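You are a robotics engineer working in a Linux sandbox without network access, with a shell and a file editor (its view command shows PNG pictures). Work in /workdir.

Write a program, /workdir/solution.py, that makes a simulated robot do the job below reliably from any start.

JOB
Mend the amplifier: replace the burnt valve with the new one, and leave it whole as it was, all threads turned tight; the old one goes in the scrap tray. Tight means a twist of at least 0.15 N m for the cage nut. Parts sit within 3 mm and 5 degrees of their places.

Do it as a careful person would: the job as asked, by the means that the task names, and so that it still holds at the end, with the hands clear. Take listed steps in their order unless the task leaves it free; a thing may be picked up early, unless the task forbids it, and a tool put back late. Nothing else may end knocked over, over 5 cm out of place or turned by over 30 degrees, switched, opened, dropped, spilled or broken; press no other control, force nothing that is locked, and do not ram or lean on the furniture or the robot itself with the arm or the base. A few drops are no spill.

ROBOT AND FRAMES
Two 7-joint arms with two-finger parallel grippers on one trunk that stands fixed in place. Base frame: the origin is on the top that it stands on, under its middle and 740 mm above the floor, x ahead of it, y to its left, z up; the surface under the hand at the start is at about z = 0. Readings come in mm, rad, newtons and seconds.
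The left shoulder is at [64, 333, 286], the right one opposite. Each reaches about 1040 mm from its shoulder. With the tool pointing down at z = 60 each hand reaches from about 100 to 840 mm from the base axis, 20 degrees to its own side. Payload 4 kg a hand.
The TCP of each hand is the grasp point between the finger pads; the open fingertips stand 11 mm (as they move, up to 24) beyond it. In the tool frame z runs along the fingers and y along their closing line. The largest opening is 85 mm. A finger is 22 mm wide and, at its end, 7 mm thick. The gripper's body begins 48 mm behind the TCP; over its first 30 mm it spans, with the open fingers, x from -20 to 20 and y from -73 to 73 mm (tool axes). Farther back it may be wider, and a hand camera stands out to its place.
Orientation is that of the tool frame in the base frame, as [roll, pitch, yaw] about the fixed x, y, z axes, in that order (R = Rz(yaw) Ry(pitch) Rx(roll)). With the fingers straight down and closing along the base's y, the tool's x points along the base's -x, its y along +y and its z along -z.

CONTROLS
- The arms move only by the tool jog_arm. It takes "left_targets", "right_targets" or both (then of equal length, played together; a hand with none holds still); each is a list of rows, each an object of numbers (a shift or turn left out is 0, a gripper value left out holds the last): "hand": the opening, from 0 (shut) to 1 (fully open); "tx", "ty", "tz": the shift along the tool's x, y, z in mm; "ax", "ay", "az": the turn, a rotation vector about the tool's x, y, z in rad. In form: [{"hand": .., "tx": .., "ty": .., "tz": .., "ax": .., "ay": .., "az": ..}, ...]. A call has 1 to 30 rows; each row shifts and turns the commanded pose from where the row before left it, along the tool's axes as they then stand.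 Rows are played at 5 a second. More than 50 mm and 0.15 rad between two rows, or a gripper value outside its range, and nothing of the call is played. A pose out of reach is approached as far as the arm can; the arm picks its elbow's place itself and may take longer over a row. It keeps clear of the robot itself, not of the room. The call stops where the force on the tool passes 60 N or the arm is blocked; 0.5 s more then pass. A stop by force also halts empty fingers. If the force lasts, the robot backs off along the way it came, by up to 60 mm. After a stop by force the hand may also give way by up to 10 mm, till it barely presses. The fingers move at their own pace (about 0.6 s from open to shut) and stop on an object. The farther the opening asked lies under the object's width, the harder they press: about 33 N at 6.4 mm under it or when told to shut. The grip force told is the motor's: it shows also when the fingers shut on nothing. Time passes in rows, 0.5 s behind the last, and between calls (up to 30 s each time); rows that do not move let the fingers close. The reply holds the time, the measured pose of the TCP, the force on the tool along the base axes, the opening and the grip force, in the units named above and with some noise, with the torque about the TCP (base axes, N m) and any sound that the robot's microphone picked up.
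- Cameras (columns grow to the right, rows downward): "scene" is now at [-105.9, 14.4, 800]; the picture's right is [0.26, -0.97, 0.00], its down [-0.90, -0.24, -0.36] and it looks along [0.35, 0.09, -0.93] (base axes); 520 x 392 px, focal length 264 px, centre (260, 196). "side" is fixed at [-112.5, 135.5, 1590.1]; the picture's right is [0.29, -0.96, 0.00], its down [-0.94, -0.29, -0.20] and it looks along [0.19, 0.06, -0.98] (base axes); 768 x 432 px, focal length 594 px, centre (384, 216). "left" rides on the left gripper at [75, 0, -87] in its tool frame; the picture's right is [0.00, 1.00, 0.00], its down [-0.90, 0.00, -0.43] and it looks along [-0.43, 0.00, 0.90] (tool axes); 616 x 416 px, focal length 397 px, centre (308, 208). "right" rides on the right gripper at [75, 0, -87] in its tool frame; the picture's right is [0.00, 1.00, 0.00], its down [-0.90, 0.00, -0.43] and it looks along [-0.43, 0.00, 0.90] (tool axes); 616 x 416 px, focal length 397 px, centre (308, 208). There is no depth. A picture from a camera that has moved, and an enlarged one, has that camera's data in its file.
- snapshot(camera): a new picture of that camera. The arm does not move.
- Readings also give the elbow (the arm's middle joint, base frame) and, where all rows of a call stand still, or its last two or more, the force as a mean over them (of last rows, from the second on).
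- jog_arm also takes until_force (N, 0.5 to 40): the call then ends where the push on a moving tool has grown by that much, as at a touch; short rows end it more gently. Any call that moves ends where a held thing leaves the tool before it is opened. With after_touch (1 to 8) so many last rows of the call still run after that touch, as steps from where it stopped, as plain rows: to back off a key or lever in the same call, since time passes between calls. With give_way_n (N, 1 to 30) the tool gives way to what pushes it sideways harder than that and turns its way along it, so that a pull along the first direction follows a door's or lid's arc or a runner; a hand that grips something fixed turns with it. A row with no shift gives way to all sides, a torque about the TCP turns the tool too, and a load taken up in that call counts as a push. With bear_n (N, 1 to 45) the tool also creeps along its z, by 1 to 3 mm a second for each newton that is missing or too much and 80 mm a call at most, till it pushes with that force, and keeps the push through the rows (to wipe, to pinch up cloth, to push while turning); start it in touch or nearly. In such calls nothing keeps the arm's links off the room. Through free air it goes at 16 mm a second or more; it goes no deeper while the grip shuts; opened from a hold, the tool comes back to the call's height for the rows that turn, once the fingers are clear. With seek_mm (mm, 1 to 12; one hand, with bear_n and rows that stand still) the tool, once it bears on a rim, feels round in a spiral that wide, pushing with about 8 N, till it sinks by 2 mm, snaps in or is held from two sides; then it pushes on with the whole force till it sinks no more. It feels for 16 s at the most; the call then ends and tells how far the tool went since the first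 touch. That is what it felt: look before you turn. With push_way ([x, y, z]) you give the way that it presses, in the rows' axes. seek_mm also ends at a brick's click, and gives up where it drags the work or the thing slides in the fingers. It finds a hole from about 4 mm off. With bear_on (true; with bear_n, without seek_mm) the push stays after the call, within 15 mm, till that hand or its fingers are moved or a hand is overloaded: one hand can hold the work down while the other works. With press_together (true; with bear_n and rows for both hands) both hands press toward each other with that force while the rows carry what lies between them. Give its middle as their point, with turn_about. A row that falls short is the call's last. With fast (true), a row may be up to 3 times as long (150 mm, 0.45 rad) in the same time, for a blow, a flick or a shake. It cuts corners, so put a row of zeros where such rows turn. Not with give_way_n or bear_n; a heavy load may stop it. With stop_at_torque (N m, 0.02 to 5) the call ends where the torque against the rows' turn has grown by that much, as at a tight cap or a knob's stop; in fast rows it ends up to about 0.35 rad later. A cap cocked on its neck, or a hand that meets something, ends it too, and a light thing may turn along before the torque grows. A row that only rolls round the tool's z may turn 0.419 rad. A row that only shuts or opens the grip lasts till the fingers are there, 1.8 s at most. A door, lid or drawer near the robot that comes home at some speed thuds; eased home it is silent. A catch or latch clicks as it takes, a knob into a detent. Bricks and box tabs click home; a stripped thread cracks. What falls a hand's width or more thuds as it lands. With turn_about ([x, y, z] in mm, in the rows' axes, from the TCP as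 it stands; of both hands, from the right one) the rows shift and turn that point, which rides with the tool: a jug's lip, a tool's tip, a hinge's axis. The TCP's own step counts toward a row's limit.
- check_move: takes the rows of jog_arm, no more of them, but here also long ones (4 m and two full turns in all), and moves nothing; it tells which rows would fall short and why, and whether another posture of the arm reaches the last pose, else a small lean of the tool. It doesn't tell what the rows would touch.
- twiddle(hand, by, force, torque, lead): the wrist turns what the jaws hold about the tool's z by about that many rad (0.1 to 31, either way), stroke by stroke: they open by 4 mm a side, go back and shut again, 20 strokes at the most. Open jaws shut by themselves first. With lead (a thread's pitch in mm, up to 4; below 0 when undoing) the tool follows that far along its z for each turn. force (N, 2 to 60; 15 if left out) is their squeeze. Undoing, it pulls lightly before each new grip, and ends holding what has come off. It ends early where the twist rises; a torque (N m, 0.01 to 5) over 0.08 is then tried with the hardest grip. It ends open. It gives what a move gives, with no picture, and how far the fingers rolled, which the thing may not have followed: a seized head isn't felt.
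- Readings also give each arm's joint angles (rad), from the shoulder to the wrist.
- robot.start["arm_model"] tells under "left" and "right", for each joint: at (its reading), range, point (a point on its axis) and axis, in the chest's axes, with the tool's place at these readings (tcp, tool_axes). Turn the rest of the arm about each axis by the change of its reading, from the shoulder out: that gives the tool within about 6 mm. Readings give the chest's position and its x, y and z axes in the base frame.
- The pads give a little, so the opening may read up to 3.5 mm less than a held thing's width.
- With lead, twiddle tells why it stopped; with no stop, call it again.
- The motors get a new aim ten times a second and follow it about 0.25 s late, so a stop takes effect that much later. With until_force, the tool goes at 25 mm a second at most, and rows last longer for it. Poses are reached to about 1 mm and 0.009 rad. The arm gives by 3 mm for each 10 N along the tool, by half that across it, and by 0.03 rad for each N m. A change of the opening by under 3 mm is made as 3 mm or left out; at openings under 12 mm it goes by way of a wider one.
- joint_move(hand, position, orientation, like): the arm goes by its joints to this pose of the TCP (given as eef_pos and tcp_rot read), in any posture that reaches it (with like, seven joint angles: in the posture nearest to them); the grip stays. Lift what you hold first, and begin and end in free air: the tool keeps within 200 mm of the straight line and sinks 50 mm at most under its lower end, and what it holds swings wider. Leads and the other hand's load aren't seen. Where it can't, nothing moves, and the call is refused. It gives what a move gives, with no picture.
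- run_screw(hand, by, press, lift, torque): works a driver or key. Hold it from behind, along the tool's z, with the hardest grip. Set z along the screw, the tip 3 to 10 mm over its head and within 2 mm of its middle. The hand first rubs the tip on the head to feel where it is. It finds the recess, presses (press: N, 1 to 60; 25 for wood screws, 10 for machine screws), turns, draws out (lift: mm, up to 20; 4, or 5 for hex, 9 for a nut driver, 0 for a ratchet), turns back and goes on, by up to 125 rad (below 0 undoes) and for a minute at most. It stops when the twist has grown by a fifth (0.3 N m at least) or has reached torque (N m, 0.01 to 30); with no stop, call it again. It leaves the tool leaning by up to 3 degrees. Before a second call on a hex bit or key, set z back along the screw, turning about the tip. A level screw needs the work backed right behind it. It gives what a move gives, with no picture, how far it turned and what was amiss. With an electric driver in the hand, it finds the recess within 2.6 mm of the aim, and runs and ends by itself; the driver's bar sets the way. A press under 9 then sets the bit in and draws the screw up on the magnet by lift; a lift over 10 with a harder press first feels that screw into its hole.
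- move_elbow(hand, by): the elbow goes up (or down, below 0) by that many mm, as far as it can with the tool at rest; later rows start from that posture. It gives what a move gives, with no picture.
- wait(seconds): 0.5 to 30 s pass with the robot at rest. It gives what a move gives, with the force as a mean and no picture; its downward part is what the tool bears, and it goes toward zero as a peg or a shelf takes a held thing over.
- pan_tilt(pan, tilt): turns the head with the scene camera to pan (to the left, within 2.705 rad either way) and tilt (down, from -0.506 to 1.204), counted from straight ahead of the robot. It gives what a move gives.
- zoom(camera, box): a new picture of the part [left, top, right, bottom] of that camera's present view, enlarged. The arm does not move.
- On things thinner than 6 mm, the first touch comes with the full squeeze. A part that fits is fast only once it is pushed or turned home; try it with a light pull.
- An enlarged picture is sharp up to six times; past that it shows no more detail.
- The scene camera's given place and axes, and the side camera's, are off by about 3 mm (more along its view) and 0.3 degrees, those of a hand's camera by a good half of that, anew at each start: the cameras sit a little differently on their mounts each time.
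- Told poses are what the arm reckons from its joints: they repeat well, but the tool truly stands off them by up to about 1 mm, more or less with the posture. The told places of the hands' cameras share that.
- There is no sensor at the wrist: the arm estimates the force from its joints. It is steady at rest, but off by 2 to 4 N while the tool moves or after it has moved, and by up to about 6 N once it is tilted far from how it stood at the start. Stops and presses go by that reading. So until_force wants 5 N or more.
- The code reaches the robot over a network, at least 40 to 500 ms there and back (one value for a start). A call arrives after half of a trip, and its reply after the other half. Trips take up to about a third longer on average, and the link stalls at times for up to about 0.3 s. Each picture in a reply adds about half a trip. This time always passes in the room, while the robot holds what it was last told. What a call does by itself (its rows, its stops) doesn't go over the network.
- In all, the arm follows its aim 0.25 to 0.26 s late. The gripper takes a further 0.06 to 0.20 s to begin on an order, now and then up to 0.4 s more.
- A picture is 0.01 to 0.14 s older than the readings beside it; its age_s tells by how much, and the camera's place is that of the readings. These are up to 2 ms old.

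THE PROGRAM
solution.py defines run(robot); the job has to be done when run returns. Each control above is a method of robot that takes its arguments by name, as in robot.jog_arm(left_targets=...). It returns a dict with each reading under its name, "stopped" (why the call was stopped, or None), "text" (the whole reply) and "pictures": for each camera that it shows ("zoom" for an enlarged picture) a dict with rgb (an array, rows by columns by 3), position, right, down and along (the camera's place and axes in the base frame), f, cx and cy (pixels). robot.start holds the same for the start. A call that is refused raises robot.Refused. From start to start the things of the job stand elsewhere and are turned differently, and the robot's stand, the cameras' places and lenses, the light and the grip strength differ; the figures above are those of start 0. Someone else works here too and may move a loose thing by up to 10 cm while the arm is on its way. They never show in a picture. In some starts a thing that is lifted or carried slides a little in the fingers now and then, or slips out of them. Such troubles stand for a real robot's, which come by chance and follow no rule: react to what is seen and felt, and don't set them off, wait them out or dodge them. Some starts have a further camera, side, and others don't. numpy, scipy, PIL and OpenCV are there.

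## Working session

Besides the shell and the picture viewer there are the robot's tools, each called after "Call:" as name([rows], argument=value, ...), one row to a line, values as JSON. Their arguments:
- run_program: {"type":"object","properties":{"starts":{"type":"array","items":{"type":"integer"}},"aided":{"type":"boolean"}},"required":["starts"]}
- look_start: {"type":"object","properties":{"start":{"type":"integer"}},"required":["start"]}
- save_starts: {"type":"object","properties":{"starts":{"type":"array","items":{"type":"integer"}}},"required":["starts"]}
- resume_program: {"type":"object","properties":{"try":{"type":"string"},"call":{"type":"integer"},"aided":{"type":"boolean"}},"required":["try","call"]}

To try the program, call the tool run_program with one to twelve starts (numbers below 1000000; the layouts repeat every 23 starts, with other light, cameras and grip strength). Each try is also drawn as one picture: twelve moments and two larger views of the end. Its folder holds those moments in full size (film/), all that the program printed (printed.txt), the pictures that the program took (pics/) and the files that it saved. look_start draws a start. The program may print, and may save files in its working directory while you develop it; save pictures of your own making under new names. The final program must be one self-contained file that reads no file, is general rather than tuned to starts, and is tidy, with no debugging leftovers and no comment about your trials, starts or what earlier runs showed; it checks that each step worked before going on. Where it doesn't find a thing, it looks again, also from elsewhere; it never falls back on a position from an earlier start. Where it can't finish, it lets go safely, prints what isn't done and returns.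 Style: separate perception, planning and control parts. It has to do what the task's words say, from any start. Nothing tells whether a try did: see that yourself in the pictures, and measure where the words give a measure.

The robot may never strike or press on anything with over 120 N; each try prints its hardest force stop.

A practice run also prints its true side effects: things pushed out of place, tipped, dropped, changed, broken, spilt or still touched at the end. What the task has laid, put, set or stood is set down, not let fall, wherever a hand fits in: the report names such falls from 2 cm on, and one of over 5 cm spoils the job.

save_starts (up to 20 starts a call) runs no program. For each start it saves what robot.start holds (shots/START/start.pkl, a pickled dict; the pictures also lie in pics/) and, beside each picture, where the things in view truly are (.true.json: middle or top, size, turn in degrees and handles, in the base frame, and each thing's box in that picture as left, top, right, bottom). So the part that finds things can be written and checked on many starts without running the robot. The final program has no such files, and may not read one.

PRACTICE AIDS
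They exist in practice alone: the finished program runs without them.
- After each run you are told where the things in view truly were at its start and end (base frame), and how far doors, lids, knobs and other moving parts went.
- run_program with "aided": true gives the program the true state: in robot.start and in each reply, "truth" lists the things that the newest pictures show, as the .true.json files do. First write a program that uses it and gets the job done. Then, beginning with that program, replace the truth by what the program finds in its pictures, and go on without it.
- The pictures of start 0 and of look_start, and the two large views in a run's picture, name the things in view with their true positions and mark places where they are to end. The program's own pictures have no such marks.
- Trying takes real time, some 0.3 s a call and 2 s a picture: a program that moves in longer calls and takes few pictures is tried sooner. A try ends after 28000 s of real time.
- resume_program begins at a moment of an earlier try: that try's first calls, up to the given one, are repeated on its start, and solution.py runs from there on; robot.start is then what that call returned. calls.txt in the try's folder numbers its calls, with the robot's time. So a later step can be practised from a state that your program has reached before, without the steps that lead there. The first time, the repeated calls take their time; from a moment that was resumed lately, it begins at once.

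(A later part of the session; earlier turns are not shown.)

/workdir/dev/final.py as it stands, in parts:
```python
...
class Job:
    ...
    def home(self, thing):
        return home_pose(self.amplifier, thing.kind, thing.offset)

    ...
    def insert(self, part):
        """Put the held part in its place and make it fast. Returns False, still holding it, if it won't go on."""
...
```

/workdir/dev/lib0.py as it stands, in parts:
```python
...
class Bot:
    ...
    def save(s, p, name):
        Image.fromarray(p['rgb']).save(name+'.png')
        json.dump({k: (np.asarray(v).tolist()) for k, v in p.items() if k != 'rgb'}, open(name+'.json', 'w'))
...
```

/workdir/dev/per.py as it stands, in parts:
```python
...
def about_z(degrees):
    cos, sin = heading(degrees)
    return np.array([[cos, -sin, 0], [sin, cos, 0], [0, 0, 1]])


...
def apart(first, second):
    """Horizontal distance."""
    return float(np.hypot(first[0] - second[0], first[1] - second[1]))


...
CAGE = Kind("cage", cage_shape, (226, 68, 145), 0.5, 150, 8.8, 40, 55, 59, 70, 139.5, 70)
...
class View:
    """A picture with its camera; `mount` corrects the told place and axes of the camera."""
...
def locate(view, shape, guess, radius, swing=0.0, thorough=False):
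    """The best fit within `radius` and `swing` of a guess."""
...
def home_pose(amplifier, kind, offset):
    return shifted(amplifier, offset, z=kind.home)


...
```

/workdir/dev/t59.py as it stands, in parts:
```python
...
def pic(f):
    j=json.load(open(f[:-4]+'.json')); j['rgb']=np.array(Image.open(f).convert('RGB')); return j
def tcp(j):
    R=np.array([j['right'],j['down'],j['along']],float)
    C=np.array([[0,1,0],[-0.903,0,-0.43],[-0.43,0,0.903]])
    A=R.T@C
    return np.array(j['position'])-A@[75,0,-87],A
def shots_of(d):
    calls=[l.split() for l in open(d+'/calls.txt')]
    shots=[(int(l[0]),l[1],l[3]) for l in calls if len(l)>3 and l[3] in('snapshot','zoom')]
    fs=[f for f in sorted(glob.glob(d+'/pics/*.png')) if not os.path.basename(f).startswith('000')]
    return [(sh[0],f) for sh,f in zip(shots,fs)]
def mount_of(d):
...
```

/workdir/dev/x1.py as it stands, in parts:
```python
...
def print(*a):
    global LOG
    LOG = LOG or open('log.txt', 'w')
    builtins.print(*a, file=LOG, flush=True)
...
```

View /workdir/dev/v70.png

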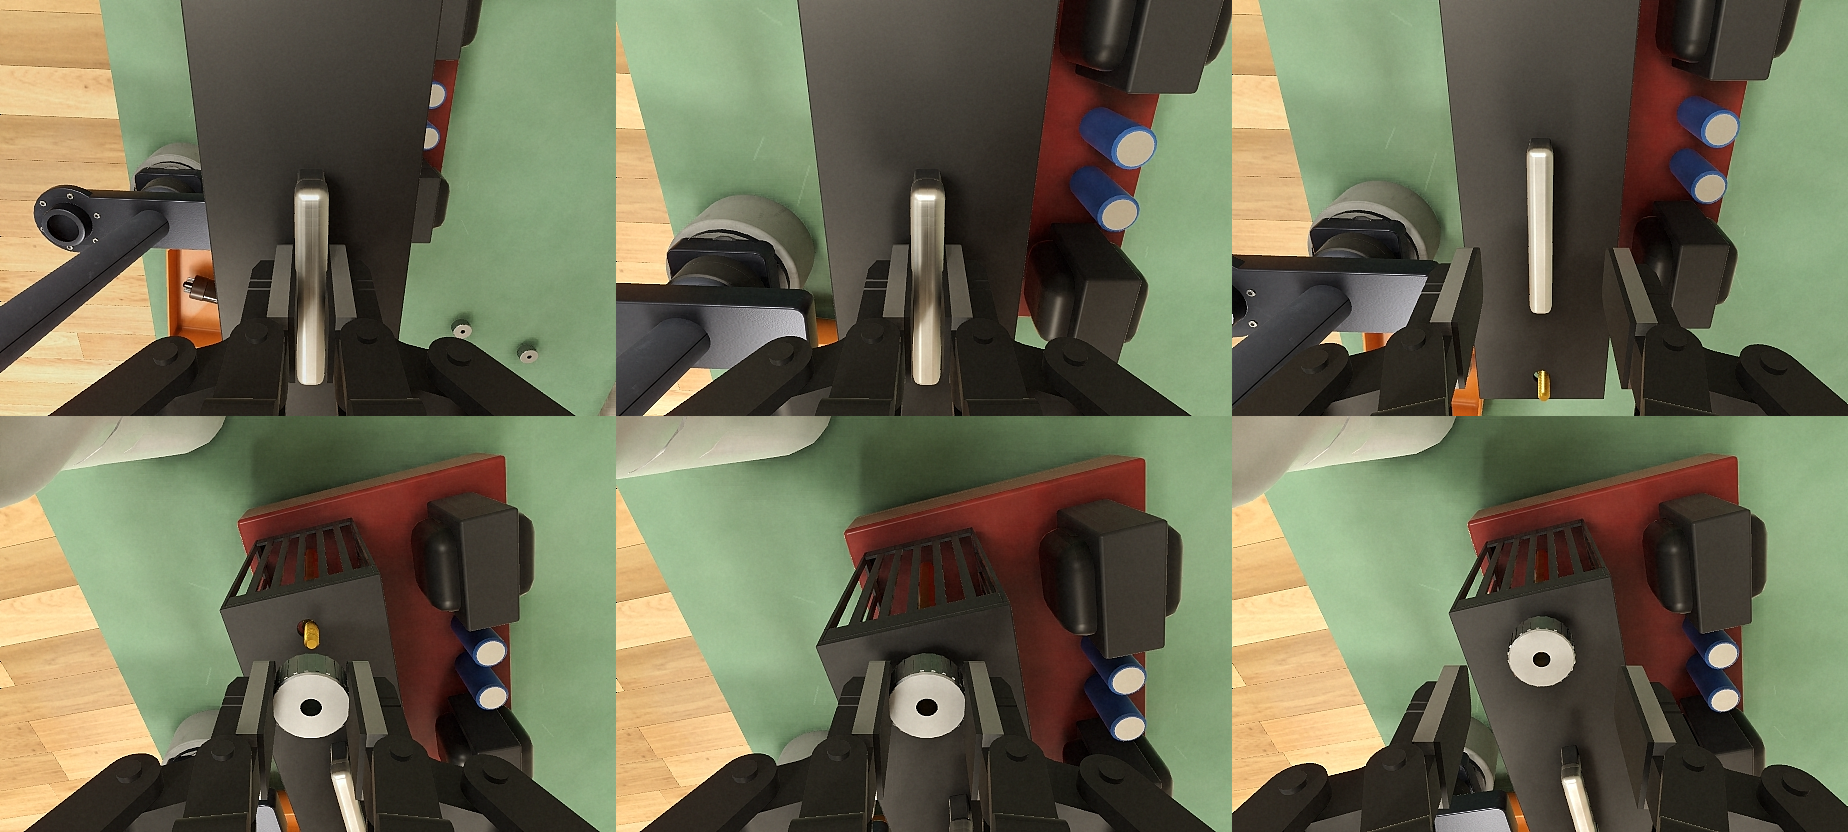

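```bash
cd /workdir/dev; cat > t71.py <<'E'
from t59 import *
from multiprocessing import Pool
def one(d):
    try:
        mount,amp=mount_of(d)
        S=shots_of(d); home=home_pose(amp,CAGE,0); res=[]
        for c,f in S[-12:]:
            if 'right' not in f: continue
            j=pic(f); p,A=tcp(j)
            if not (225<p[2]<260 and apart(p,home)<110): continue
            fit=locate(View(j,mount),cage_shape,home,5,2)
            if fit.support>0.55: res.append((fit.pose-home)[:2]@about_z(home[3])[:2,:2])
        return d[-12:],np.median(res,0),len(res)
    except Exception as e: return d[-12:],np.array([np.nan,np.nan]),0
ds=[d for r in ('048','051','052','056','061') for d in sorted(glob.glob(f'/workdir/runs/{r}_start*'))]
with Pool(4) as P: R=P.map(one,ds)
R=[r for r in R if r[2]]
o=np.array([r[1] for r in R]); n=np.hypot(*o.T)
print(len(R),'mean',o.mean(0),'sd',o.std(0),'norm sorted',np.sort(n))
for r in sorted(R,key=lambda r:-np.hypot(*r[1]))[:8]: print(r)
E
timeout 550 python3 t71.py 2>&1 | tail -20
```

```text
numpy/_core/_methods.py:144: RuntimeWarning: invalid value encountered in scalar divide
  ret = ret.dtype.type(ret / rcount)
numpy/_core/fromnumeric.py:3860: RuntimeWarning: Mean of empty slice.
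  return _methods._mean(a, axis=axis, dtype=dtype,
numpy/_core/_methods.py:144: RuntimeWarning: invalid value encountered in scalar divide
  ret = ret.dtype.type(ret / rcount)
numpy/_core/fromnumeric.py:3860: RuntimeWarning: Mean of empty slice.
  return _methods._mean(a, axis=axis, dtype=dtype,
numpy/_core/_methods.py:144: RuntimeWarning: invalid value encountered in scalar divide
  ret = ret.dtype.type(ret / rcount)
50 mean [0.5 0. ] sd [0.6 0.5] norm sorted [0.1 0.1 0.2 0.2 0.2 0.3 0.3 0.3 0.3 0.3 0.4 0.4 0.4 0.4 0.4 0.5 0.5 0.5 0.5 0.5 0.6 0.6 0.6 0.6 0.7 0.7 0.7 0.8 0.8 0.8 0.8 0.8 0.8 0.9 0.9 0.9 1.1 1.1 1.1
 1.2 1.2 1.3 1.4 1.5 1.6 1.6 1.7 1.8 2.1 2.3]
('061_start250', array([1.9, 1.3]), 1)
('061_start253', array([1.5, 1.5]), 3)
('051_start217', array([ 1.8, -0.4]), 3)
('061_start249', array([1.6, 0.6]), 3)
('048_start210', array([1.4, 0.8]), 3)
('048_start207', array([ 1.3, -1. ]), 3)
('051_start212', array([ 1.5, -0.2]), 2)
('056_start247', array([1.3, 0.5]), 3)
```

```bash
cd /workdir/dev; cat src/b_perception.py | sed -n 1,260p
```

```text
# ======================================================================================================
# Perception
# ======================================================================================================

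# Support is the share of a shape's edge samples that the picture confirms, and merit their number less the rest's.
Fit = namedtuple("Fit", "pose support merit")

TABLE_GREEN = np.array([112, 142, 105])
MAP_PITCH = 5.0
MAP_POINTS = np.stack(np.meshgrid(np.arange(-50, 700, MAP_PITCH), np.arange(-600, 450, MAP_PITCH),
                                  indexing="ij"), -1)


class View:
    """A picture with its camera; `mount` corrects the told place and axes of the camera."""

    def __init__(self, picture, mount=np.zeros(6)):
        axes = np.array([picture[key] for key in ("right", "down", "along")], float)
        self.picture = picture
        self.eye = np.asarray(picture["position"], float) + mount[:3] @ axes
        self.axes = Rotation.from_rotvec(mount[3:]).as_matrix() @ axes
        self.focal = picture["f"]
        self.centre = np.array([picture["cx"], picture["cy"]]) - 0.5
        self.size = np.array(picture["rgb"].shape[1::-1])

    @cached_property
    def image(self):
        """The picture, smoothed, with its exposure and colour cast evened out by the table's green."""
        image = cv2.GaussianBlur(self.picture["rgb"].astype(np.float32), (0, 0), 0.7)
        table = image[is_table(image)]
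        return image * np.float32(TABLE_GREEN / np.percentile(table, 70, axis=0)) if len(table) > 5000 else image

    @cached_property
    def edge_field(self):
        """Per pixel, the edge's doubled direction as a complex number whose size saturates at one."""
        smooth = cv2.GaussianBlur(self.image, (0, 0), 1.0)
        slope = (cv2.Sobel(smooth, cv2.CV_32F, 1, 0) + 1j * cv2.Sobel(smooth, cv2.CV_32F, 0, 1)) / 8
        return np.pad((slope ** 2).sum(-1) / ((np.abs(slope) ** 2).sum(-1) + 36), 1)

    def project(self, points):
        local = (points - self.eye) @ self.axes.T
        return self.centre + self.focal * local[..., :2] / np.maximum(local[..., 2:], 1.0)

    def shows(self, pixels):
        return ((pixels >= 2) & (pixels <= self.size - 3)).all(-1)

    def sample(self, pixels):
        places = np.float32(pixels).reshape(-1, pixels.shape[-2], 2)
        return cv2.remap(self.image, places, None, cv2.INTER_LINEAR).reshape(*pixels.shape[:-1], 3)

    def colours(self, xy, z):
        """The colours seen at these points of a level plane."""
        return self.sample(self.project(np.insert(np.asarray(xy, float), 2, z, axis=-1)))

    def meets(self, pixel, z):
        """The point at height z that is seen at a pixel."""
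        ray = np.append((pixel - self.centre) / self.focal, 1) @ self.axes
        return self.eye + ray * (z - self.eye[2]) / ray[2]

    def mm_per_pixel(self, pose):
        return float((pose[:3] - self.eye) @ self.axes[2]) / self.focal


def grid(radius, step):
    """Level shifts that fill a disc."""
    ticks = step * np.arange(-np.ceil(radius / step), np.ceil(radius / step) + 1)
    shifts = np.stack([*np.meshgrid(ticks, ticks), np.zeros((len(ticks), len(ticks)))], -1).reshape(-1, 3)
    return shifts[np.linalg.norm(shifts, axis=1) <= radius + step / 2]


def visible_edges(view, shape, pose):
    return np.vstack(shape((view.eye - pose[:3]) @ orientation(pose)))


def trace(view, edges, pose, shifts=np.zeros(3)):
    """Where the edge samples fall in the picture, and their normals there."""
    turn = orientation(pose).T
    points = edges[:, :3] @ turn + pose[:3] + shifts
    pixels = view.project(points)
    along = view.project(points + edges[:, 3:] @ turn) - pixels
    along /= np.linalg.norm(along, axis=-1, keepdims=True) + 1e-9
    return pixels, along[..., ::-1] * [1, -1]


def edge_scores(view, shape, pose, shifts):
    pixels, normals = trace(view, visible_edges(view, shape, pose), pose, shifts[:, None])
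    cells = np.clip(np.rint(pixels) + 1, 0, view.size + 1).astype(int)
    facing = (normals[..., 0] - 1j * normals[..., 1]) ** 2
    return (view.edge_field[cells[..., 1], cells[..., 0]] * facing).real.mean(1)


def candidates(view, shape, guess, shifts, turns=(0,), count=1, spacing=12):
    """The best few distinct poses among the shifts and turns of a guess."""
    scores = np.array([edge_scores(view, shape, guess + turn * np.eye(len(guess))[3], shifts) for turn in turns])
    for _ in range(count):
        turn, shift = np.unravel_index(scores.argmax(), scores.shape)
        if scores[turn, shift] > -1:
            yield guess + np.pad([*shifts[shift], turns[turn]], (0, len(guess) - 4))
        scores[:, np.linalg.norm(shifts - shifts[shift], axis=1) < spacing] = -1


def edge_offsets(view, pixels, normals, reach):
    """For each sample, the way along its normal to the likeliest edge (NaN where there is none)."""
    ticks = np.arange(-reach - 1, reach + 1.1, 0.5)
    across = pixels[:, None] + ticks[:, None] * normals[:, None]
    beside = normals[:, None, ::-1] * [1, -1]
    profile = sum(view.sample(across + side * beside) for side in (-1, 0, 1)) / 3
    slope = np.linalg.norm(profile[:, 2:] - profile[:, :-2], axis=-1)
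    before, middle, after = slope[:, :-2], slope[:, 1:-1], slope[:, 2:]
    peaks = (middle >= before) & (middle > after) & (middle > 6)
    merit = peaks * np.sqrt(middle) * np.exp(-(ticks[2:-2] / reach) ** 2)
    best = np.arange(len(pixels)), merit.argmax(1)
    bend = np.minimum(before[best] - 2 * middle[best] + after[best], -1e-6)
    offsets = ticks[2:-2][best[1]] + 0.25 * (before[best] - after[best]) / bend
    return np.where((merit[best] > 0) & view.shows(pixels), offsets, np.nan)


def refine(view, shape, start, spread):
    """Fit a shape to the picture's edges; `spread` tells how far each number of the pose may stray."""
    pose = np.array(start, float)
    stiffness = 1 / np.maximum(spread, 1e-3) ** 2
    for reach in (4, 3, 2, 2):
        edges = visible_edges(view, shape, pose)
        pixels, normals = trace(view, edges, pose)
        offsets = edge_offsets(view, pixels, normals, reach)
        seen = np.isfinite(offsets)
        slopes = np.stack([10 * ((trace(view, edges, pose + nudge)[0] - pixels) * normals).sum(1)
                           for nudge in 0.1 * np.eye(len(pose))], 1)[seen]
        misses = offsets[seen]
        for _ in range(5):
            weighted = slopes.T / (1 + (3 * misses / reach) ** 2)
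            change = np.linalg.solve(weighted @ slopes + np.diag(stiffness),
                                     weighted @ offsets[seen] + stiffness * (start - pose))
            misses = offsets[seen] - slopes @ change
        pose += change
    shown, confirmed = max(view.shows(pixels).sum(), 0.7 * len(pixels)), np.sum(np.abs(misses) < 1.2)
    return Fit(pose, confirmed / shown, 2 * confirmed - shown)


def locate(view, shape, guess, radius, swing=0.0, thorough=False):
    """The best fit within `radius` and `swing` of a guess."""
    step = max(2 * view.mm_per_pixel(guess) * (1.5 if swing > 30 and radius > 30 else 1), 0.5)
    extent = np.linalg.norm(visible_edges(view, shape, guess)[:, :2], axis=1).max()
    turn_step = np.degrees(1.5 * step / extent)
    turns = turn_step * np.arange(-np.ceil(swing / turn_step), np.ceil(swing / turn_step) + 1)
    count, spacing = (4, 3) if thorough else (1 + int(radius // 30), 12)
    fits = [refine(view, shape, pose, [3, 3, 0, max(3, turn_step) if swing else 0])
            for pose in candidates(view, shape, guess, grid(radius, step), turns, count, spacing)]
    return max(fits, key=lambda fit: fit.support)


def locate_height(view, shape, guess, below, above):
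    """The fit of a shape whose place is known but for its height."""
    shifts = np.arange(-below, above + 0.1, 0.5)[:, None] * [0, 0, 1]
    return refine(view, shape, next(candidates(view, shape, guess, shifts)), [1, 0.1, 3, 0.2])


def locate_held(view, thing, guess, yaw):
    """The fit of a held part. If it has slid at all, then down or, if that fits much better, also toward `yaw`."""
    below = 40 if thing.kind is VALVE else 12
    sunk = locate_height(view, thing.shape, guess, below, 4)
    if abs(sunk.pose[2] - guess[2]) < 2:
        return sunk
    ways, heights = np.linspace(-4.5, 4.5, 13), np.arange(-below, 4.1, 0.5)
    shifts = np.array([[*way * heading(yaw), z] for way, z in product(ways, heights)])
    slid = refine(view, thing.shape, next(candidates(view, thing.shape, guess, shifts)), [2, 2, 3, 1])
    return slid if slid.support > max(sunk.support + 0.15, thing.kind.support) else sunk


def metal_bars(view, length):
    """Poses at which a level bar of about this length would look like a bright oblong patch in the picture."""
    bright = cv2.morphologyEx(np.uint8(is_metal(view.image)), cv2.MORPH_OPEN, np.ones((3, 3)))
    for outline in cv2.findContours(bright, cv2.RETR_EXTERNAL, cv2.CHAIN_APPROX_SIMPLE)[0]:
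        middle, sides, angle = cv2.minAreaRect(outline)
        if max(sides) < 2 * min(sides) or not off_fingers(view, np.array(middle)):
            continue
        half = max(sides) / 2 * heading(angle + 90 * (sides[1] > sides[0]))
        for z in np.arange(15, view.eye[2] - 100, 15):
            first, second = (view.meets(np.add(middle, way), z) for way in (half, -half))
            if 0.8 < apart(first, second) / length < 1.15:
                yield np.append((first + second) / 2, bearing(first - second))


def recognise_tumbled(view, kind):
    """The best fit of a long part at any lean, and that lean. Its pose is as if it hung upright by its handle."""
    shape, length, leans = TUMBLES[kind]
    corners = np.array([*product((-0.5, 0.5), (-0.5, 0.5), [0])]) * kind.size - [0, 0, kind.middle]

    def rating(fit):
        under_table = -(fit.pose[2] + corners @ orientation(fit.pose)[2]).min()
        return fit.merit - 3 * max(under_table - 4, 0)

    guesses = [guess for bar in metal_bars(view, length) for lean in leans
               for guess in candidates(view, shape, np.append(bar, lean), grid(14, 2.5), (-3, 0, 3))]
    guesses = sorted(guesses, key=lambda guess: -edge_scores(view, shape, guess, np.zeros((1, 3)))[0])[:30]
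    for _ in range(5):
        fits = sorted((refine(view, shape, guess, [8, 8, 15, 6, 12, 12]) for guess in guesses), key=rating)
        guesses = [fit.pose for fit in fits[-8:]]
    best = fits[-1] if fits else Fit(np.zeros(6), 0, 0)
    return best._replace(pose=best.pose[:4] - [0, 0, kind.middle, 0]), tuple(best.pose[4:].tolist())


def check_valve_ends(view, fit):
    """The fit of a lying valve, confirmed or ruled out by its brown base and its bright top."""
    base, top = (np.median(view.colours(shifted(fit.pose, z - VALVE.middle)[:2] + grid(4, 2)[:, :2],
                                        fit.pose[2] + 26), axis=0) for z in (22, 79))
    bright = top.mean() > max(100, base.mean() + 15) and not is_table(top) and not is_orange(top)
    return fit._replace(support=fit.support + 0.1) if bright and hues(base)[0] > 0.03 else Fit(fit.pose, 0, -np.inf)


def check_grey(view, shape, fit):
    """The fit of a nut or cap, ruled out if next to nothing inside its outline is grey."""
    outline = trace(view, visible_edges(view, shape, fit.pose), fit.pose)[0]
    middle = outline.mean(0)
    inside = view.sample(middle + np.array([0.35, 0.6, 0.8])[:, None, None] * (outline - middle))
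    return fit if is_grey(inside).mean() > 0.12 else Fit(fit.pose, 0, -np.inf)


def check_barrel(view, fit):
    """The fit of a lying nut, ruled out unless its barrel is steely and shades round its axis but not along it."""
    axis, centre = np.append(heading(fit.pose[3]), 0), fit.pose[:3] + [0, 0, NUT.rest(90)]
    across = np.cross(axis, view.eye - centre)
    across /= np.linalg.norm(across)
    arc = NUT.rest(90) * heading(np.linspace(-55, 55, 12)) @ [np.cross(across, axis), across]
    barrel = view.sample(view.project(centre + arc + np.linspace(-4, 3.5, 6)[:, None, None] * axis))
    shade, (red, yellow) = np.log(barrel + 10).mean(-1), np.median(hues(barrel), axis=(1, 2))
    curved = shade.std() > max(3 * np.median(shade.std(0)), 0.06)
    steely = abs(red + 0.02) < 0.11 and abs(yellow - 0.14) < 0.11 and 65 < np.median(barrel) < 190
    return fit if curved and steely else Fit(fit.pose, 0, -np.inf)


def recognise(view, kind, guess, radius):
    """The best fit of a part that may have fallen over, and its lean."""
    if not kind.round:
        upright = max((locate(view, kind.shape, np.array([*guess[:2], foot, guess[3]]), radius, 90)
                       for foot in (0, DECK)[:1 + (kind is CLAMP)]), key=lambda fit: fit.support)
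        fit, lean = (upright, 0) if upright.support > 0.8 else recognise_tumbled(view, kind)
        return (fit, lean) if fit.support > max(upright.support, 0.68) else (upright, 0)
    options = []
    for lean, shape in POSTURES[kind].items():
        foot = guess[2] if kind is not VALVE or guess[2] > 20 else 0 if lean else IN_STAND
        for yaw in (0, 90, 180, 270) if lean == 90 else (0,):
            fit = locate(view, shape, np.array([*guess[:2], foot, yaw]), radius, 45 * (lean == 90), thorough=True)
            if lean == 90 and kind is not CAP:
                fit = (check_barrel if kind is NUT else check_valve_ends)(view, fit)
            options.append((fit if kind is VALVE else check_grey(view, shape, fit), lean))
    return max(options, key=lambda option: option[0].merit)


def off_fingers(view, pixels):
    """Whether pixels of the hand camera lie clear of the open fingers."""
    across, down = ((pixels - view.centre) / view.focal).T
    return (np.abs(across) < 0.28) | (down < 0.08)


def small_things(view, width):
    """The hand camera's pixels, off its border and the fingers, at which a thing this wide stands out."""
    size = width / view.mm_per_pixel(view.meets(view.centre, 0))
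    image = np.uint8(np.minimum(view.image, 255))
    contrast = cv2.GaussianBlur(view.image - cv2.medianBlur(image, 1 + 2 * int(1.5 * size)), (0, 0), size / 4)
```

```bash
cd /workdir/dev; cat > t72.py <<'E'
from t59 import *
for d in sys.argv[1:]:
    d='/workdir/runs/'+d
    S=shots_of(d); calls=[l.split() for l in open(d+'/calls.txt')]
    waits=[int(l[0]) for l in calls if len(l)>3 and l[3]=='wait']
    zooms=[int(l[0]) for l in calls if len(l)>3 and l[3]=='zoom']
    print(d[-12:],'waits',waits,'zooms',zooms)
    for w in waits:
        before=[(c,f) for c,f in S if c<w and 'right' in f][-1]; after=[(c,f) for c,f in S if c>w and 'right' in f][0]
        print('  ',w,before[0],tcp(pic(before[1]))[0],'->',after[0],tcp(pic(after[1]))[0])
E
python3 t72.py 061_start248 061_start250 061_start252 061_start256; python3 - <<'E'
import sys; sys.path.insert(0,'/workdir/dev')
from t59 import *
d='/workdir/runs/061_start250'
print('; '.join(f"{c}:{','.join(str(int(x)) for x in tcp(pic(f))[0])}" for c,f in shots_of(d) if 'right' in f))
E
```

```text
061_start248 waits [59, 189, 208] zooms [75]
   59 25 [148.3  20.1 243.4] -> 65 [ 468.7 -243.1  117.8]
   189 179 [151.2 114.8 245. ] -> 192 [485.1  -4.4 290.6]
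   208 206 [449.1 -12.4 150.7] -> 211 [449.4  11.6 291.2]
061_start250 waits [] zooms [306, 307, 308, 309, 313, 314, 315, 316]
061_start252 waits [61] zooms [78]
   61 28 [146.4  27.9 245.3] -> 67 [239.5 -49.8 159.2]
061_start256 waits [] zooms []
8:132,145,291; 10:135,209,266; 12:134,208,246; 14:135,209,219; 16:134,17,265; 18:134,17,245; 20:133,17,219; 23:361,-79,173; 25:132,17,244; 58:319,-205,58; 62:319,-204,68; 67:133,210,243; 101:436,-419,57; 105:436,-419,68; 110:132,114,247; 125:509,-208,179; 129:509,-208,194; 131:132,49,216; 141:379,-203,58; 145:379,-203,67; 147:133,177,216; 156:255,-140,58; 160:255,-140,66; 162:133,112,215; 177:364,-329,59; 181:364,-329,71; 183:133,147,293; 188:133,87,172; 199:132,86,166; 202:137,-195,240; 206:88,-179,53; 210:136,-198,240; 214:378,-50,175; 217:376,-49,118; 222:376,-50,84; 224:376,-50,84; 226:376,-50,113; 228:133,87,217; 233:133,87,136; 245:133,86,167; 256:365,-327,122; 259:365,-328,66; 265:365,-328,31; 267:365,-328,30; 270:132,112,210; 277:133,114,173; 280:133,113,208; 289:255,-139,119; 292:255,-139,63; 296:255,-139,117; 299:255,-140,118; 302:253,-139,118; 305:255,-113,291; 312:279,-139,290; 319:232,-42,117; 322:233,-42,118; 328:234,-52,64; 334:235,-50,29; 336:235,-50,29; 340:259,-147,60; 347:255,-139,118; 350:254,-140,62; 355:254,-140,28; 357:254,-140,28; 360:132,178,209; 369:133,178,175; 384:380,-203,119; 387:378,-204,63; 390:379,-204,28; 392:379,-204,28; 397:379,-203,118; 400:378,-204,63; 404:378,-204,28; 406:379,-204,28; 409:132,48,209; 415:133,50,176; 428:510,-207,242; 431:509,-209,185; 434:509,-209,151; 436:509,-209,151; 439:131,114,349; 446:134,114,220; 451:133,115,221; 455:134,114,219; 460:134,116,221; 466:133,116,221; 472:132,114,209; 475:132,114,243; 478:438,-417,120; 481:436,-419,63; 484:436,-418,28; 486:436,-418,28; 490:132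,210,238; 495:133,210,210; 499:133,210,238; 533:133,210,238; 536:321,-202,118; 539:319,-203,63; 542:319,-204,28; 544:319,-204,28; 547:132,17,241; 555:133,18,210; 559:133,18,239; 590:133,18,239
```

Call:
run_program(starts=[260,261,262,263,264,265,266,267,268,269,270,271])

```text
start 260: the program ran to its end; ended at 1263 s after 595 calls; force stops 0; side effects: none; picture: runs/062_start260/film.png
truly, at the start (base frame, mm): amplifier chassis middle [181.0, 73.0, 94.0], turned -92.0 degrees; valve cage middle [138.0, 75.0, 128.0], turned -92.0 degrees; new valve middle [208.0, -220.0, 55.0], turned 165.0 degrees; cage nut middle [141.0, 170.0, 184.0], turned -92.0 degrees; cage nut middle [135.0, -21.0, 184.0], turned -92.0 degrees; scrap tray top [29.0, -180.0, 2.0], turned -93.0 degrees; amplifier leaflet middle [414.0, 362.0, 133.0], turned -93.0 degrees; valve stand middle [200.0, -249.0, 11.0], turned -105.0 degrees
truly, at the end (base frame, mm): amplifier chassis middle [181.0, 73.0, 94.0], turned -92.0 degrees; valve cage middle [138.0, 75.0, 128.0], turned -92.0 degrees; new valve middle [137.0, 47.0, 102.0], turned 143.0 degrees; cage nut middle [142.0, 170.0, 184.0], turned 59.0 degrees; cage nut middle [135.0, -21.0, 183.0], turned -38.0 degrees; burnt valve middle [28.0, -179.0, 19.0], turned -87.0 degrees; scrap tray top [29.0, -180.0, 2.0], turned -93.0 degrees; valve stand middle [200.0, -249.0, 11.0], turned -105.0 degrees; scrap tray middle [29.0, -180.0, 18.0], turned -93.0 degrees; amplifier leaflet middle [414.0, 362.0, 133.0], turned -93.0 degrees
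The amplifier is mended.

start 261: the program ran to its end; ended at 741 s after 387 calls; force stops 0; side effects: none; picture: runs/062_start261/film.png
truly, at the start (base frame, mm): amplifier chassis middle [182.0, 115.0, 94.0], turned -98.0 degrees; valve cage middle [139.0, 121.0, 128.0], turned -98.0 degrees; new valve middle [249.0, -175.0, 55.0], turned -175.0 degrees; cage nut middle [152.0, 217.0, 184.0], turned -98.0 degrees; cage nut middle [126.0, 26.0, 184.0], turned -98.0 degrees; scrap tray top [75.0, -175.0, 2.0], turned -98.0 degrees; valve stand middle [251.0, -205.0, 11.0], turned -85.0 degrees
truly, at the end (base frame, mm): amplifier chassis middle [182.0, 115.0, 94.0], turned -98.0 degrees; valve clamp middle [139.0, 122.0, 154.0], turned -98.0 degrees; valve cage middle [556.0, -27.0, 34.0], turned -91.0 degrees; good valve middle [143.0, 149.0, 102.0], turned -98.0 degrees; new valve middle [135.0, 94.0, 102.0], turned 177.0 degrees; clamp cap middle [130.0, 58.0, 155.0], turned -25.0 degrees; cage nut middle [371.0, -201.0, 8.0], turned 92.0 degrees; cage nut middle [471.0, -243.0, 8.0], turned 20.0 degrees; burnt valve middle [82.0, -164.0, 19.0], turned -124.0 degrees; scrap tray top [75.0, -175.0, 2.0], turned -98.0 degrees; valve stand middle [251.0, -205.0, 11.0], turned -85.0 degrees; scrap tray middle [75.0, -175.0, 18.0], turned -98.0 degrees; amplifier leaflet middle [454.0, 482.0, 133.0], turned -84.0 degrees
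Stopped: the cage lies where the hand cannot get at it. Not done: put back a cage; put back a cage nut; put back a cage nut.

start 262: the program ran to its end; ended at 1152 s after 488 calls; force stops 0; side effects: none; picture: runs/062_start262/film.png
truly, at the start (base frame, mm): amplifier chassis middle [200.0, 134.0, 94.0], turned -91.0 degrees; valve cage middle [157.0, 135.0, 128.0], turned -91.0 degrees; new valve middle [338.0, -61.0, 55.0], turned 180.0 degrees; cage nut middle [159.0, 231.0, 184.0], turned -91.0 degrees; cage nut middle [155.0, 39.0, 184.0], turned -91.0 degrees; scrap tray top [53.0, -153.0, 2.0], turned -82.0 degrees; valve stand middle [338.0, -91.0, 11.0], turned -90.0 degrees
truly, at the end (base frame, mm): amplifier chassis middle [200.0, 134.0, 94.0], turned -91.0 degrees; valve cage middle [157.0, 135.0, 128.0], turned -91.0 degrees; new valve middle [157.0, 107.0, 102.0], turned 179.0 degrees; cage nut middle [159.0, 231.0, 184.0], turned 76.0 degrees; cage nut middle [155.0, 39.0, 183.0], turned 3.0 degrees; burnt valve middle [56.0, -150.0, 19.0], turned -114.0 degrees; scrap tray top [53.0, -153.0, 2.0], turned -82.0 degrees; valve stand middle [338.0, -91.0, 11.0], turned -90.0 degrees; scrap tray middle [53.0, -153.0, 18.0], turned -82.0 degrees; amplifier leaflet middle [444.0, 459.0, 133.0], turned -81.0 degrees
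The amplifier is mended.

start 263: the program ran to its end; ended at 975 s after 485 calls; force stops 0; side effects: none; picture: runs/062_start263/film.png
truly, at the start (base frame, mm): amplifier chassis middle [219.0, 125.0, 94.0], turned -98.0 degrees; valve cage middle [176.0, 131.0, 128.0], turned -98.0 degrees; new valve middle [280.0, -125.0, 55.0], turned 171.0 degrees; cage nut middle [189.0, 226.0, 184.0], turned -98.0 degrees; cage nut middle [164.0, 36.0, 184.0], turned -98.0 degrees; scrap tray top [135.0, -132.0, 2.0], turned -104.0 degrees; valve stand middle [276.0, -155.0, 11.0], turned -99.0 degrees; scrap tray middle [135.0, -132.0, 18.0], turned -104.0 degrees; amplifier leaflet middle [499.0, 396.0, 133.0], turned -92.0 degrees
truly, at the end (base frame, mm): amplifier chassis middle [219.0, 125.0, 94.0], turned -98.0 degrees; valve cage middle [177.0, 130.0, 127.0], turned -98.0 degrees; new valve middle [173.0, 103.0, 102.0], turned 163.0 degrees; cage nut middle [189.0, 226.0, 183.0], turned 64.0 degrees; cage nut middle [164.0, 36.0, 183.0], turned -12.0 degrees; burnt valve middle [149.0, -132.0, 19.0], turned -139.0 degrees; scrap tray top [135.0, -132.0, 2.0], turned -104.0 degrees; valve stand middle [276.0, -155.0, 11.0], turned -99.0 degrees; scrap tray middle [135.0, -132.0, 18.0], turned -104.0 degrees
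The amplifier is mended.

start 264: the program ran to its end; ended at 1039 s after 487 calls; force stops 0; side effects: none; picture: runs/062_start264/film.png
truly, at the start (base frame, mm): amplifier chassis middle [189.0, 136.0, 94.0], turned -92.0 degrees; valve cage middle [146.0, 137.0, 128.0], turned -92.0 degrees; new valve middle [266.0, -85.0, 55.0], turned 161.0 degrees; cage nut middle [149.0, 233.0, 184.0], turned -92.0 degrees; cage nut middle [143.0, 42.0, 184.0], turned -92.0 degrees; scrap tray top [66.0, -156.0, 2.0], turned -108.0 degrees
truly, at the end (base frame, mm): amplifier chassis middle [189.0, 136.0, 94.0], turned -92.0 degrees; valve cage middle [146.0, 137.0, 127.0], turned -92.0 degrees; new valve middle [146.0, 110.0, 102.0], turned 159.0 degrees; cage nut middle [149.0, 233.0, 183.0], turned 74.0 degrees; cage nut middle [143.0, 42.0, 183.0], turned 0.0 degrees; burnt valve middle [64.0, -152.0, 19.0], turned -115.0 degrees; scrap tray top [66.0, -156.0, 2.0], turned -108.0 degrees; valve stand middle [256.0, -113.0, 11.0], turned -109.0 degrees; amplifier leaflet middle [408.0, 533.0, 133.0], turned -76.0 degrees; scrap tray middle [66.0, -156.0, 18.0], turned -108.0 degrees
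The amplifier is mended.

start 265: the program ran to its end; ended at 1204 s after 468 calls; force stops 0; side effects: none; picture: runs/062_start265/film.png
truly, at the start (base frame, mm): amplifier chassis middle [198.0, 72.0, 94.0], turned -85.0 degrees; valve cage middle [155.0, 68.0, 128.0], turned -85.0 degrees; good valve middle [153.0, 96.0, 102.0], turned -85.0 degrees; new valve middle [189.0, -135.0, 55.0], turned -175.0 degrees; cage nut middle [147.0, 164.0, 184.0], turned -85.0 degrees; cage nut middle [163.0, -27.0, 184.0], turned -85.0 degrees; burnt valve middle [157.0, 40.0, 102.0], turned -85.0 degrees; scrap tray top [48.0, -179.0, 2.0], turned -101.0 degrees; amplifier leaflet middle [455.0, 373.0, 133.0], turned -102.0 degrees
truly, at the end (base frame, mm): amplifier chassis middle [198.0, 72.0, 94.0], turned -85.0 degrees; valve cage middle [155.0, 68.0, 128.0], turned -85.0 degrees; good valve middle [153.0, 96.0, 102.0], turned -85.0 degrees; new valve middle [157.0, 40.0, 102.0], turned -170.0 degrees; cage nut middle [147.0, 164.0, 183.0], turned 96.0 degrees; cage nut middle [163.0, -27.0, 183.0], turned 5.0 degrees; burnt valve middle [50.0, -190.0, 19.0], turned -99.0 degrees; scrap tray top [48.0, -179.0, 2.0], turned -101.0 degrees; valve stand middle [192.0, -165.0, 11.0], turned -85.0 degrees; scrap tray middle [48.0, -179.0, 18.0], turned -101.0 degrees
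The amplifier is mended.

start 266: the program ran to its end; ended at 1003 s after 489 calls; force stops 0; side effects: none; picture: runs/062_start266/film.png
truly, at the start (base frame, mm): amplifier chassis middle [210.0, 88.0, 94.0], turned -94.0 degrees; valve cage middle [168.0, 91.0, 128.0], turned -94.0 degrees; new valve middle [212.0, -121.0, 55.0], turned -150.0 degrees; cage nut middle [174.0, 187.0, 184.0], turned -94.0 degrees; cage nut middle [161.0, -5.0, 184.0], turned -94.0 degrees; scrap tray top [57.0, -162.0, 2.0], turned -75.0 degrees; valve stand middle [227.0, -147.0, 11.0], turned -60.0 degrees
truly, at the end (base frame, mm): amplifier chassis middle [210.0, 88.0, 94.0], turned -94.0 degrees; valve cage middle [167.0, 92.0, 127.0], turned -94.0 degrees; new valve middle [166.0, 63.0, 102.0], turned -154.0 degrees; cage nut middle [174.0, 187.0, 184.0], turned 74.0 degrees; cage nut middle [161.0, -5.0, 183.0], turned -4.0 degrees; burnt valve middle [62.0, -158.0, 19.0], turned -115.0 degrees; scrap tray top [57.0, -162.0, 2.0], turned -75.0 degrees; valve stand middle [227.0, -147.0, 11.0], turned -60.0 degrees; scrap tray middle [57.0, -162.0, 18.0], turned -75.0 degrees
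The amplifier is mended.

start 267: the program ran to its end; ended at 1092 s after 510 calls; force stops 0; side effects: none; picture: runs/062_start267/film.png
truly, at the start (base frame, mm): amplifier chassis middle [197.0, 143.0, 94.0], turned -91.0 degrees; valve cage middle [154.0, 143.0, 128.0], turned -91.0 degrees; new valve middle [344.0, -45.0, 55.0], turned 167.0 degrees; cage nut middle [156.0, 239.0, 184.0], turned -91.0 degrees; cage nut middle [153.0, 47.0, 184.0], turned -91.0 degrees; scrap tray top [183.0, -127.0, 2.0], turned -96.0 degrees; amplifier leaflet middle [417.0, 397.0, 133.0], turned -89.0 degrees; valve stand middle [337.0, -74.0, 11.0], turned -103.0 degrees
truly, at the end (base frame, mm): amplifier chassis middle [197.0, 143.0, 94.0], turned -91.0 degrees; valve cage middle [154.0, 144.0, 127.0], turned -91.0 degrees; new valve middle [154.0, 115.0, 102.0], turned 166.0 degrees; cage nut middle [156.0, 239.0, 183.0], turned 70.0 degrees; cage nut middle [153.0, 47.0, 183.0], turned 1.0 degrees; burnt valve middle [185.0, -125.0, 19.0], turned -113.0 degrees; scrap tray top [183.0, -127.0, 2.0], turned -96.0 degrees; valve stand middle [337.0, -74.0, 11.0], turned -103.0 degrees; scrap tray middle [183.0, -127.0, 18.0], turned -96.0 degrees; amplifier leaflet middle [417.0, 397.0, 133.0], turned -89.0 degrees
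The amplifier is mended.

start 268: the program ran to its end; ended at 1130 s after 527 calls; force stops 0; side effects: none; picture: runs/062_start268/film.png
truly, at the start (base frame, mm): amplifier chassis middle [204.0, 78.0, 94.0], turned -90.0 degrees; valve cage middle [161.0, 78.0, 128.0], turned -90.0 degrees; new valve middle [265.0, -171.0, 55.0], turned -162.0 degrees; cage nut middle [160.0, 174.0, 184.0], turned -90.0 degrees; cage nut middle [162.0, -18.0, 184.0], turned -90.0 degrees; scrap tray top [53.0, -171.0, 2.0], turned -89.0 degrees; valve stand middle [274.0, -200.0, 11.0], turned -72.0 degrees
truly, at the end (base frame, mm): amplifier chassis middle [204.0, 78.0, 94.0], turned -90.0 degrees; valve cage middle [162.0, 78.0, 127.0], turned -89.0 degrees; new valve middle [161.0, 50.0, 102.0], turned -155.0 degrees; cage nut middle [160.0, 174.0, 183.0], turned 96.0 degrees; cage nut middle [162.0, -18.0, 183.0], turned 58.0 degrees; burnt valve middle [56.0, -170.0, 19.0], turned -113.0 degrees; scrap tray top [53.0, -171.0, 2.0], turned -89.0 degrees; valve stand middle [275.0, -202.0, 11.0], turned -72.0 degrees; scrap tray middle [53.0, -171.0, 18.0], turned -89.0 degrees; amplifier leaflet middle [463.0, 466.0, 133.0], turned -90.0 degrees
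The amplifier is mended.

start 269: the program ran to its end; ended at 1027 s after 497 calls; force stops 0; side effects: none; picture: runs/062_start269/film.png
truly, at the start (base frame, mm): amplifier chassis middle [170.0, 85.0, 94.0], turned -83.0 degrees; valve cage middle [127.0, 79.0, 128.0], turned -83.0 degrees; new valve middle [336.0, -5.0, 55.0], turned 169.0 degrees; cage nut middle [115.0, 175.0, 184.0], turned -83.0 degrees; cage nut middle [140.0, -16.0, 184.0], turned -83.0 degrees; scrap tray top [39.0, -174.0, 2.0], turned -68.0 degrees; valve stand middle [331.0, -35.0, 11.0], turned -101.0 degrees
truly, at the end (base frame, mm): amplifier chassis middle [170.0, 85.0, 94.0], turned -83.0 degrees; valve cage middle [127.0, 79.0, 127.0], turned -83.0 degrees; new valve middle [131.0, 52.0, 102.0], turned -168.0 degrees; cage nut middle [115.0, 175.0, 183.0], turned 89.0 degrees; cage nut middle [140.0, -16.0, 183.0], turned 5.0 degrees; burnt valve middle [41.0, -162.0, 19.0], turned -104.0 degrees; scrap tray top [39.0, -174.0, 2.0], turned -68.0 degrees; valve stand middle [331.0, -35.0, 11.0], turned -101.0 degrees; amplifier leaflet middle [401.0, 508.0, 133.0], turned -83.0 degrees; scrap tray middle [39.0, -174.0, 18.0], turned -68.0 degrees
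The amplifier is mended.

start 270: the program ran to its end; ended at 1170 s after 536 calls; force stops 0; side effects: none; picture: runs/062_start270/film.png
truly, at the start (base frame, mm): amplifier chassis middle [209.0, 110.0, 94.0], turned -96.0 degrees; valve cage middle [167.0, 114.0, 128.0], turned -96.0 degrees; new valve middle [263.0, -95.0, 55.0], turned 159.0 degrees; cage nut middle [176.0, 210.0, 184.0], turned -96.0 degrees; cage nut middle [157.0, 19.0, 184.0], turned -96.0 degrees; scrap tray top [87.0, -180.0, 2.0], turned -93.0 degrees; valve stand middle [252.0, -123.0, 11.0], turned -111.0 degrees; scrap tray middle [87.0, -180.0, 18.0], turned -93.0 degrees
truly, at the end (base frame, mm): amplifier chassis middle [209.0, 110.0, 94.0], turned -96.0 degrees; valve cage middle [167.0, 115.0, 127.0], turned -96.0 degrees; new valve middle [164.0, 86.0, 102.0], turned 153.0 degrees; cage nut middle [176.0, 210.0, 183.0], turned 66.0 degrees; cage nut middle [157.0, 19.0, 183.0], turned -10.0 degrees; burnt valve middle [88.0, -180.0, 19.0], turned -112.0 degrees; scrap tray top [87.0, -180.0, 2.0], turned -93.0 degrees; valve stand middle [251.0, -123.0, 11.0], turned -111.0 degrees; scrap tray middle [87.0, -180.0, 18.0], turned -93.0 degrees; amplifier leaflet middle [483.0, 493.0, 133.0], turned -90.0 degrees
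The amplifier is mended.

start 271: the program ran to its end; ended at 1032 s after 483 calls; force stops 0; side effects: none; picture: runs/062_start271/film.png
truly, at the start (base frame, mm): amplifier chassis middle [195.0, 115.0, 94.0], turned -92.0 degrees; valve cage middle [152.0, 117.0, 128.0], turned -92.0 degrees; new valve middle [260.0, -88.0, 55.0], turned -164.0 degrees; cage nut middle [155.0, 213.0, 184.0], turned -92.0 degrees; cage nut middle [148.0, 21.0, 184.0], turned -92.0 degrees; scrap tray top [75.0, -159.0, 2.0], turned -78.0 degrees; valve stand middle [269.0, -117.0, 11.0], turned -74.0 degrees
truly, at the end (base frame, mm): amplifier chassis middle [195.0, 115.0, 94.0], turned -92.0 degrees; valve cage middle [152.0, 118.0, 128.0], turned -92.0 degrees; new valve middle [151.0, 89.0, 102.0], turned -166.0 degrees; cage nut middle [155.0, 213.0, 184.0], turned 78.0 degrees; cage nut middle [148.0, 21.0, 183.0], turned -1.0 degrees; burnt valve middle [78.0, -158.0, 19.0], turned -114.0 degrees; scrap tray top [75.0, -159.0, 2.0], turned -78.0 degrees; valve stand middle [269.0, -117.0, 11.0], turned -74.0 degrees; scrap tray middle [75.0, -159.0, 18.0], turned -78.0 degrees; amplifier leaflet middle [451.0, 576.0, 133.0], turned -91.0 degrees
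The amplifier is mended.
```

```bash
cd /workdir/dev; python3 t72.py 062_start260 062_start261 062_start267 062_start268 062_start270; for d in ../runs/062_start*; do echo -n "$(basename $d):$(grep -c ' wait' $d/calls.txt) "; done; echo; python3 - <<'E'
import sys; sys.path.insert(0,'/workdir/dev')
from t59 import *
d='/workdir/runs/062_start261'
S=shots_of(d)
print('; '.join(f"{c}:{','.join(str(int(x)) for x in tcp(pic(f))[0])}" for c,f in S if 'right' in f))
fs=[f for c,f in S][-9:]
ims=[np.array(Image.open(f).convert('RGB').resize((616,416))) for f in fs]
Image.fromarray(np.vstack([np.hstack(ims[i:i+3]) for i in (0,3,6)])).save('/workdir/dev/v73.png')
E
tail -45 ../runs/062_start261/calls.txt | awk '{print $1,$2,$4}' | tr '\n' ';'
```

```text
062_start260 waits [63, 135, 516] zooms [79, 151, 152]
   63 28 [136.6 -22.2 244.2] -> 69 [ 469.6 -244.9  118.8]
   135 99 [143.  169.6 243.7] -> 141 [ 299.7 -127.6  118.7]
   516 513 [ 470.7 -245.9   28.8] -> 519 [213.3 -74.7 158.9]
062_start261 waits [121, 145] zooms [349, 350, 351, 352]
   121 110 [137.7 121.3 247.6] -> 123 [138.4 120.3 358. ]
   145 135 [179.5  91.5 314.5] -> 148 [485.5  -4.8 291.1]
062_start267 waits [] zooms []
062_start268 waits [61, 395] zooms [77]
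   61 25 [162.2 -18.8 244. ] -> 67 [242.2 -78.  117.9]
   395 392 [485.3 -29.6 151.7] -> 398 [370.6  34.1 291.4]
062_start270 waits [59, 464] zooms [75, 76, 477, 478, 479]
   59 25 [155.5  19.4 244.9] -> 65 [ 458.6 -235.1  118.8]
   464 461 [ 469.6 -245.2   28.8] -> 467 [ 367.7 -160.6  118.1]
062_start260:3 062_start261:2 062_start262:0 062_start263:0 062_start264:0 062_start265:0 062_start266:0 062_start267:0 062_start268:2 062_start269:0 062_start270:2 062_start271:0 
8:141,157,291; 10:153,213,266; 12:151,213,245; 14:152,214,218; 16:127,23,266; 18:125,23,246; 20:126,23,219; 23:249,-200,173; 25:124,25,244; 59:470,-245,57; 63:470,-244,68; 68:152,215,243; 101:370,-200,58; 105:370,-200,68; 110:137,121,247; 123:138,120,357; 126:176,128,291; 129:201,103,290; 132:189,49,301; 135:179,91,314; 148:485,-4,291; 151:524,-28,266; 153:129,56,214; 165:470,-310,58; 169:470,-309,68; 171:147,183,214; 180:524,-285,57; 184:525,-285,67; 186:137,119,214; 201:397,-330,60; 205:398,-330,70; 207:142,154,291; 212:134,91,171; 223:135,92,165; 226:136,-204,241; 230:94,-173,54; 234:139,-198,241; 238:248,-176,175; 241:248,-176,118; 249:248,-176,83; 251:249,-176,84; 253:248,-176,114; 255:133,93,219; 262:134,92,136; 275:134,92,166; 281:398,-331,120; 284:399,-331,66; 291:398,-331,32; 293:398,-331,31; 296:140,120,215; 304:138,120,174; 307:138,119,209; 310:522,-287,117; 313:523,-286,63; 316:524,-286,28; 318:524,-286,28; 321:149,184,211; 328:147,183,175; 345:467,-311,117; 348:469,-286,290; 355:513,-242,117; 358:514,-242,63; 361:513,-242,27; 363:513,-242,27; 366:130,57,210; 371:129,56,175; 383:499,-5,291; 386:525,-28,263
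343 671.3 check_move;344 675.9 jog_arm;345 675.9 snapshot;346 676.1 check_move;347 678.3 jog_arm;348 678.4 snapshot;349 680.7 zoom;350 681.4 zoom;351 682.1 zoom;352 682.8 zoom;353 683.5 check_move;354 685.7 jog_arm;355 685.8 snapshot;356 686.5 check_move;357 691.1 jog_arm;358 691.2 snapshot;359 692.5 jog_arm;360 694.5 jog_arm;361 694.6 snapshot;362 695.8 jog_arm;363 695.9 snapshot;364 697.6 jog_arm;365 703.2 jog_arm;366 703.3 snapshot;367 704.6 jog_arm;368 706.0 jog_arm;369 707.2 jog_arm;370 710.7 jog_arm;371 710.8 snapshot;372 712.1 jog_arm;373 713.3 jog_arm;374 714.5 jog_arm;375 715.6 jog_arm;376 716.8 jog_arm;377 718.2 jog_arm;378 719.4 jog_arm;379 721.0 jog_arm;380 722.6 jog_arm;381 722.7 check_move;382 726.1 jog_arm;383 726.2 snapshot;384 734.7 check_move;385 736.3 jog_arm;386 736.4 snapshot;387 741.4 jog_arm;
```

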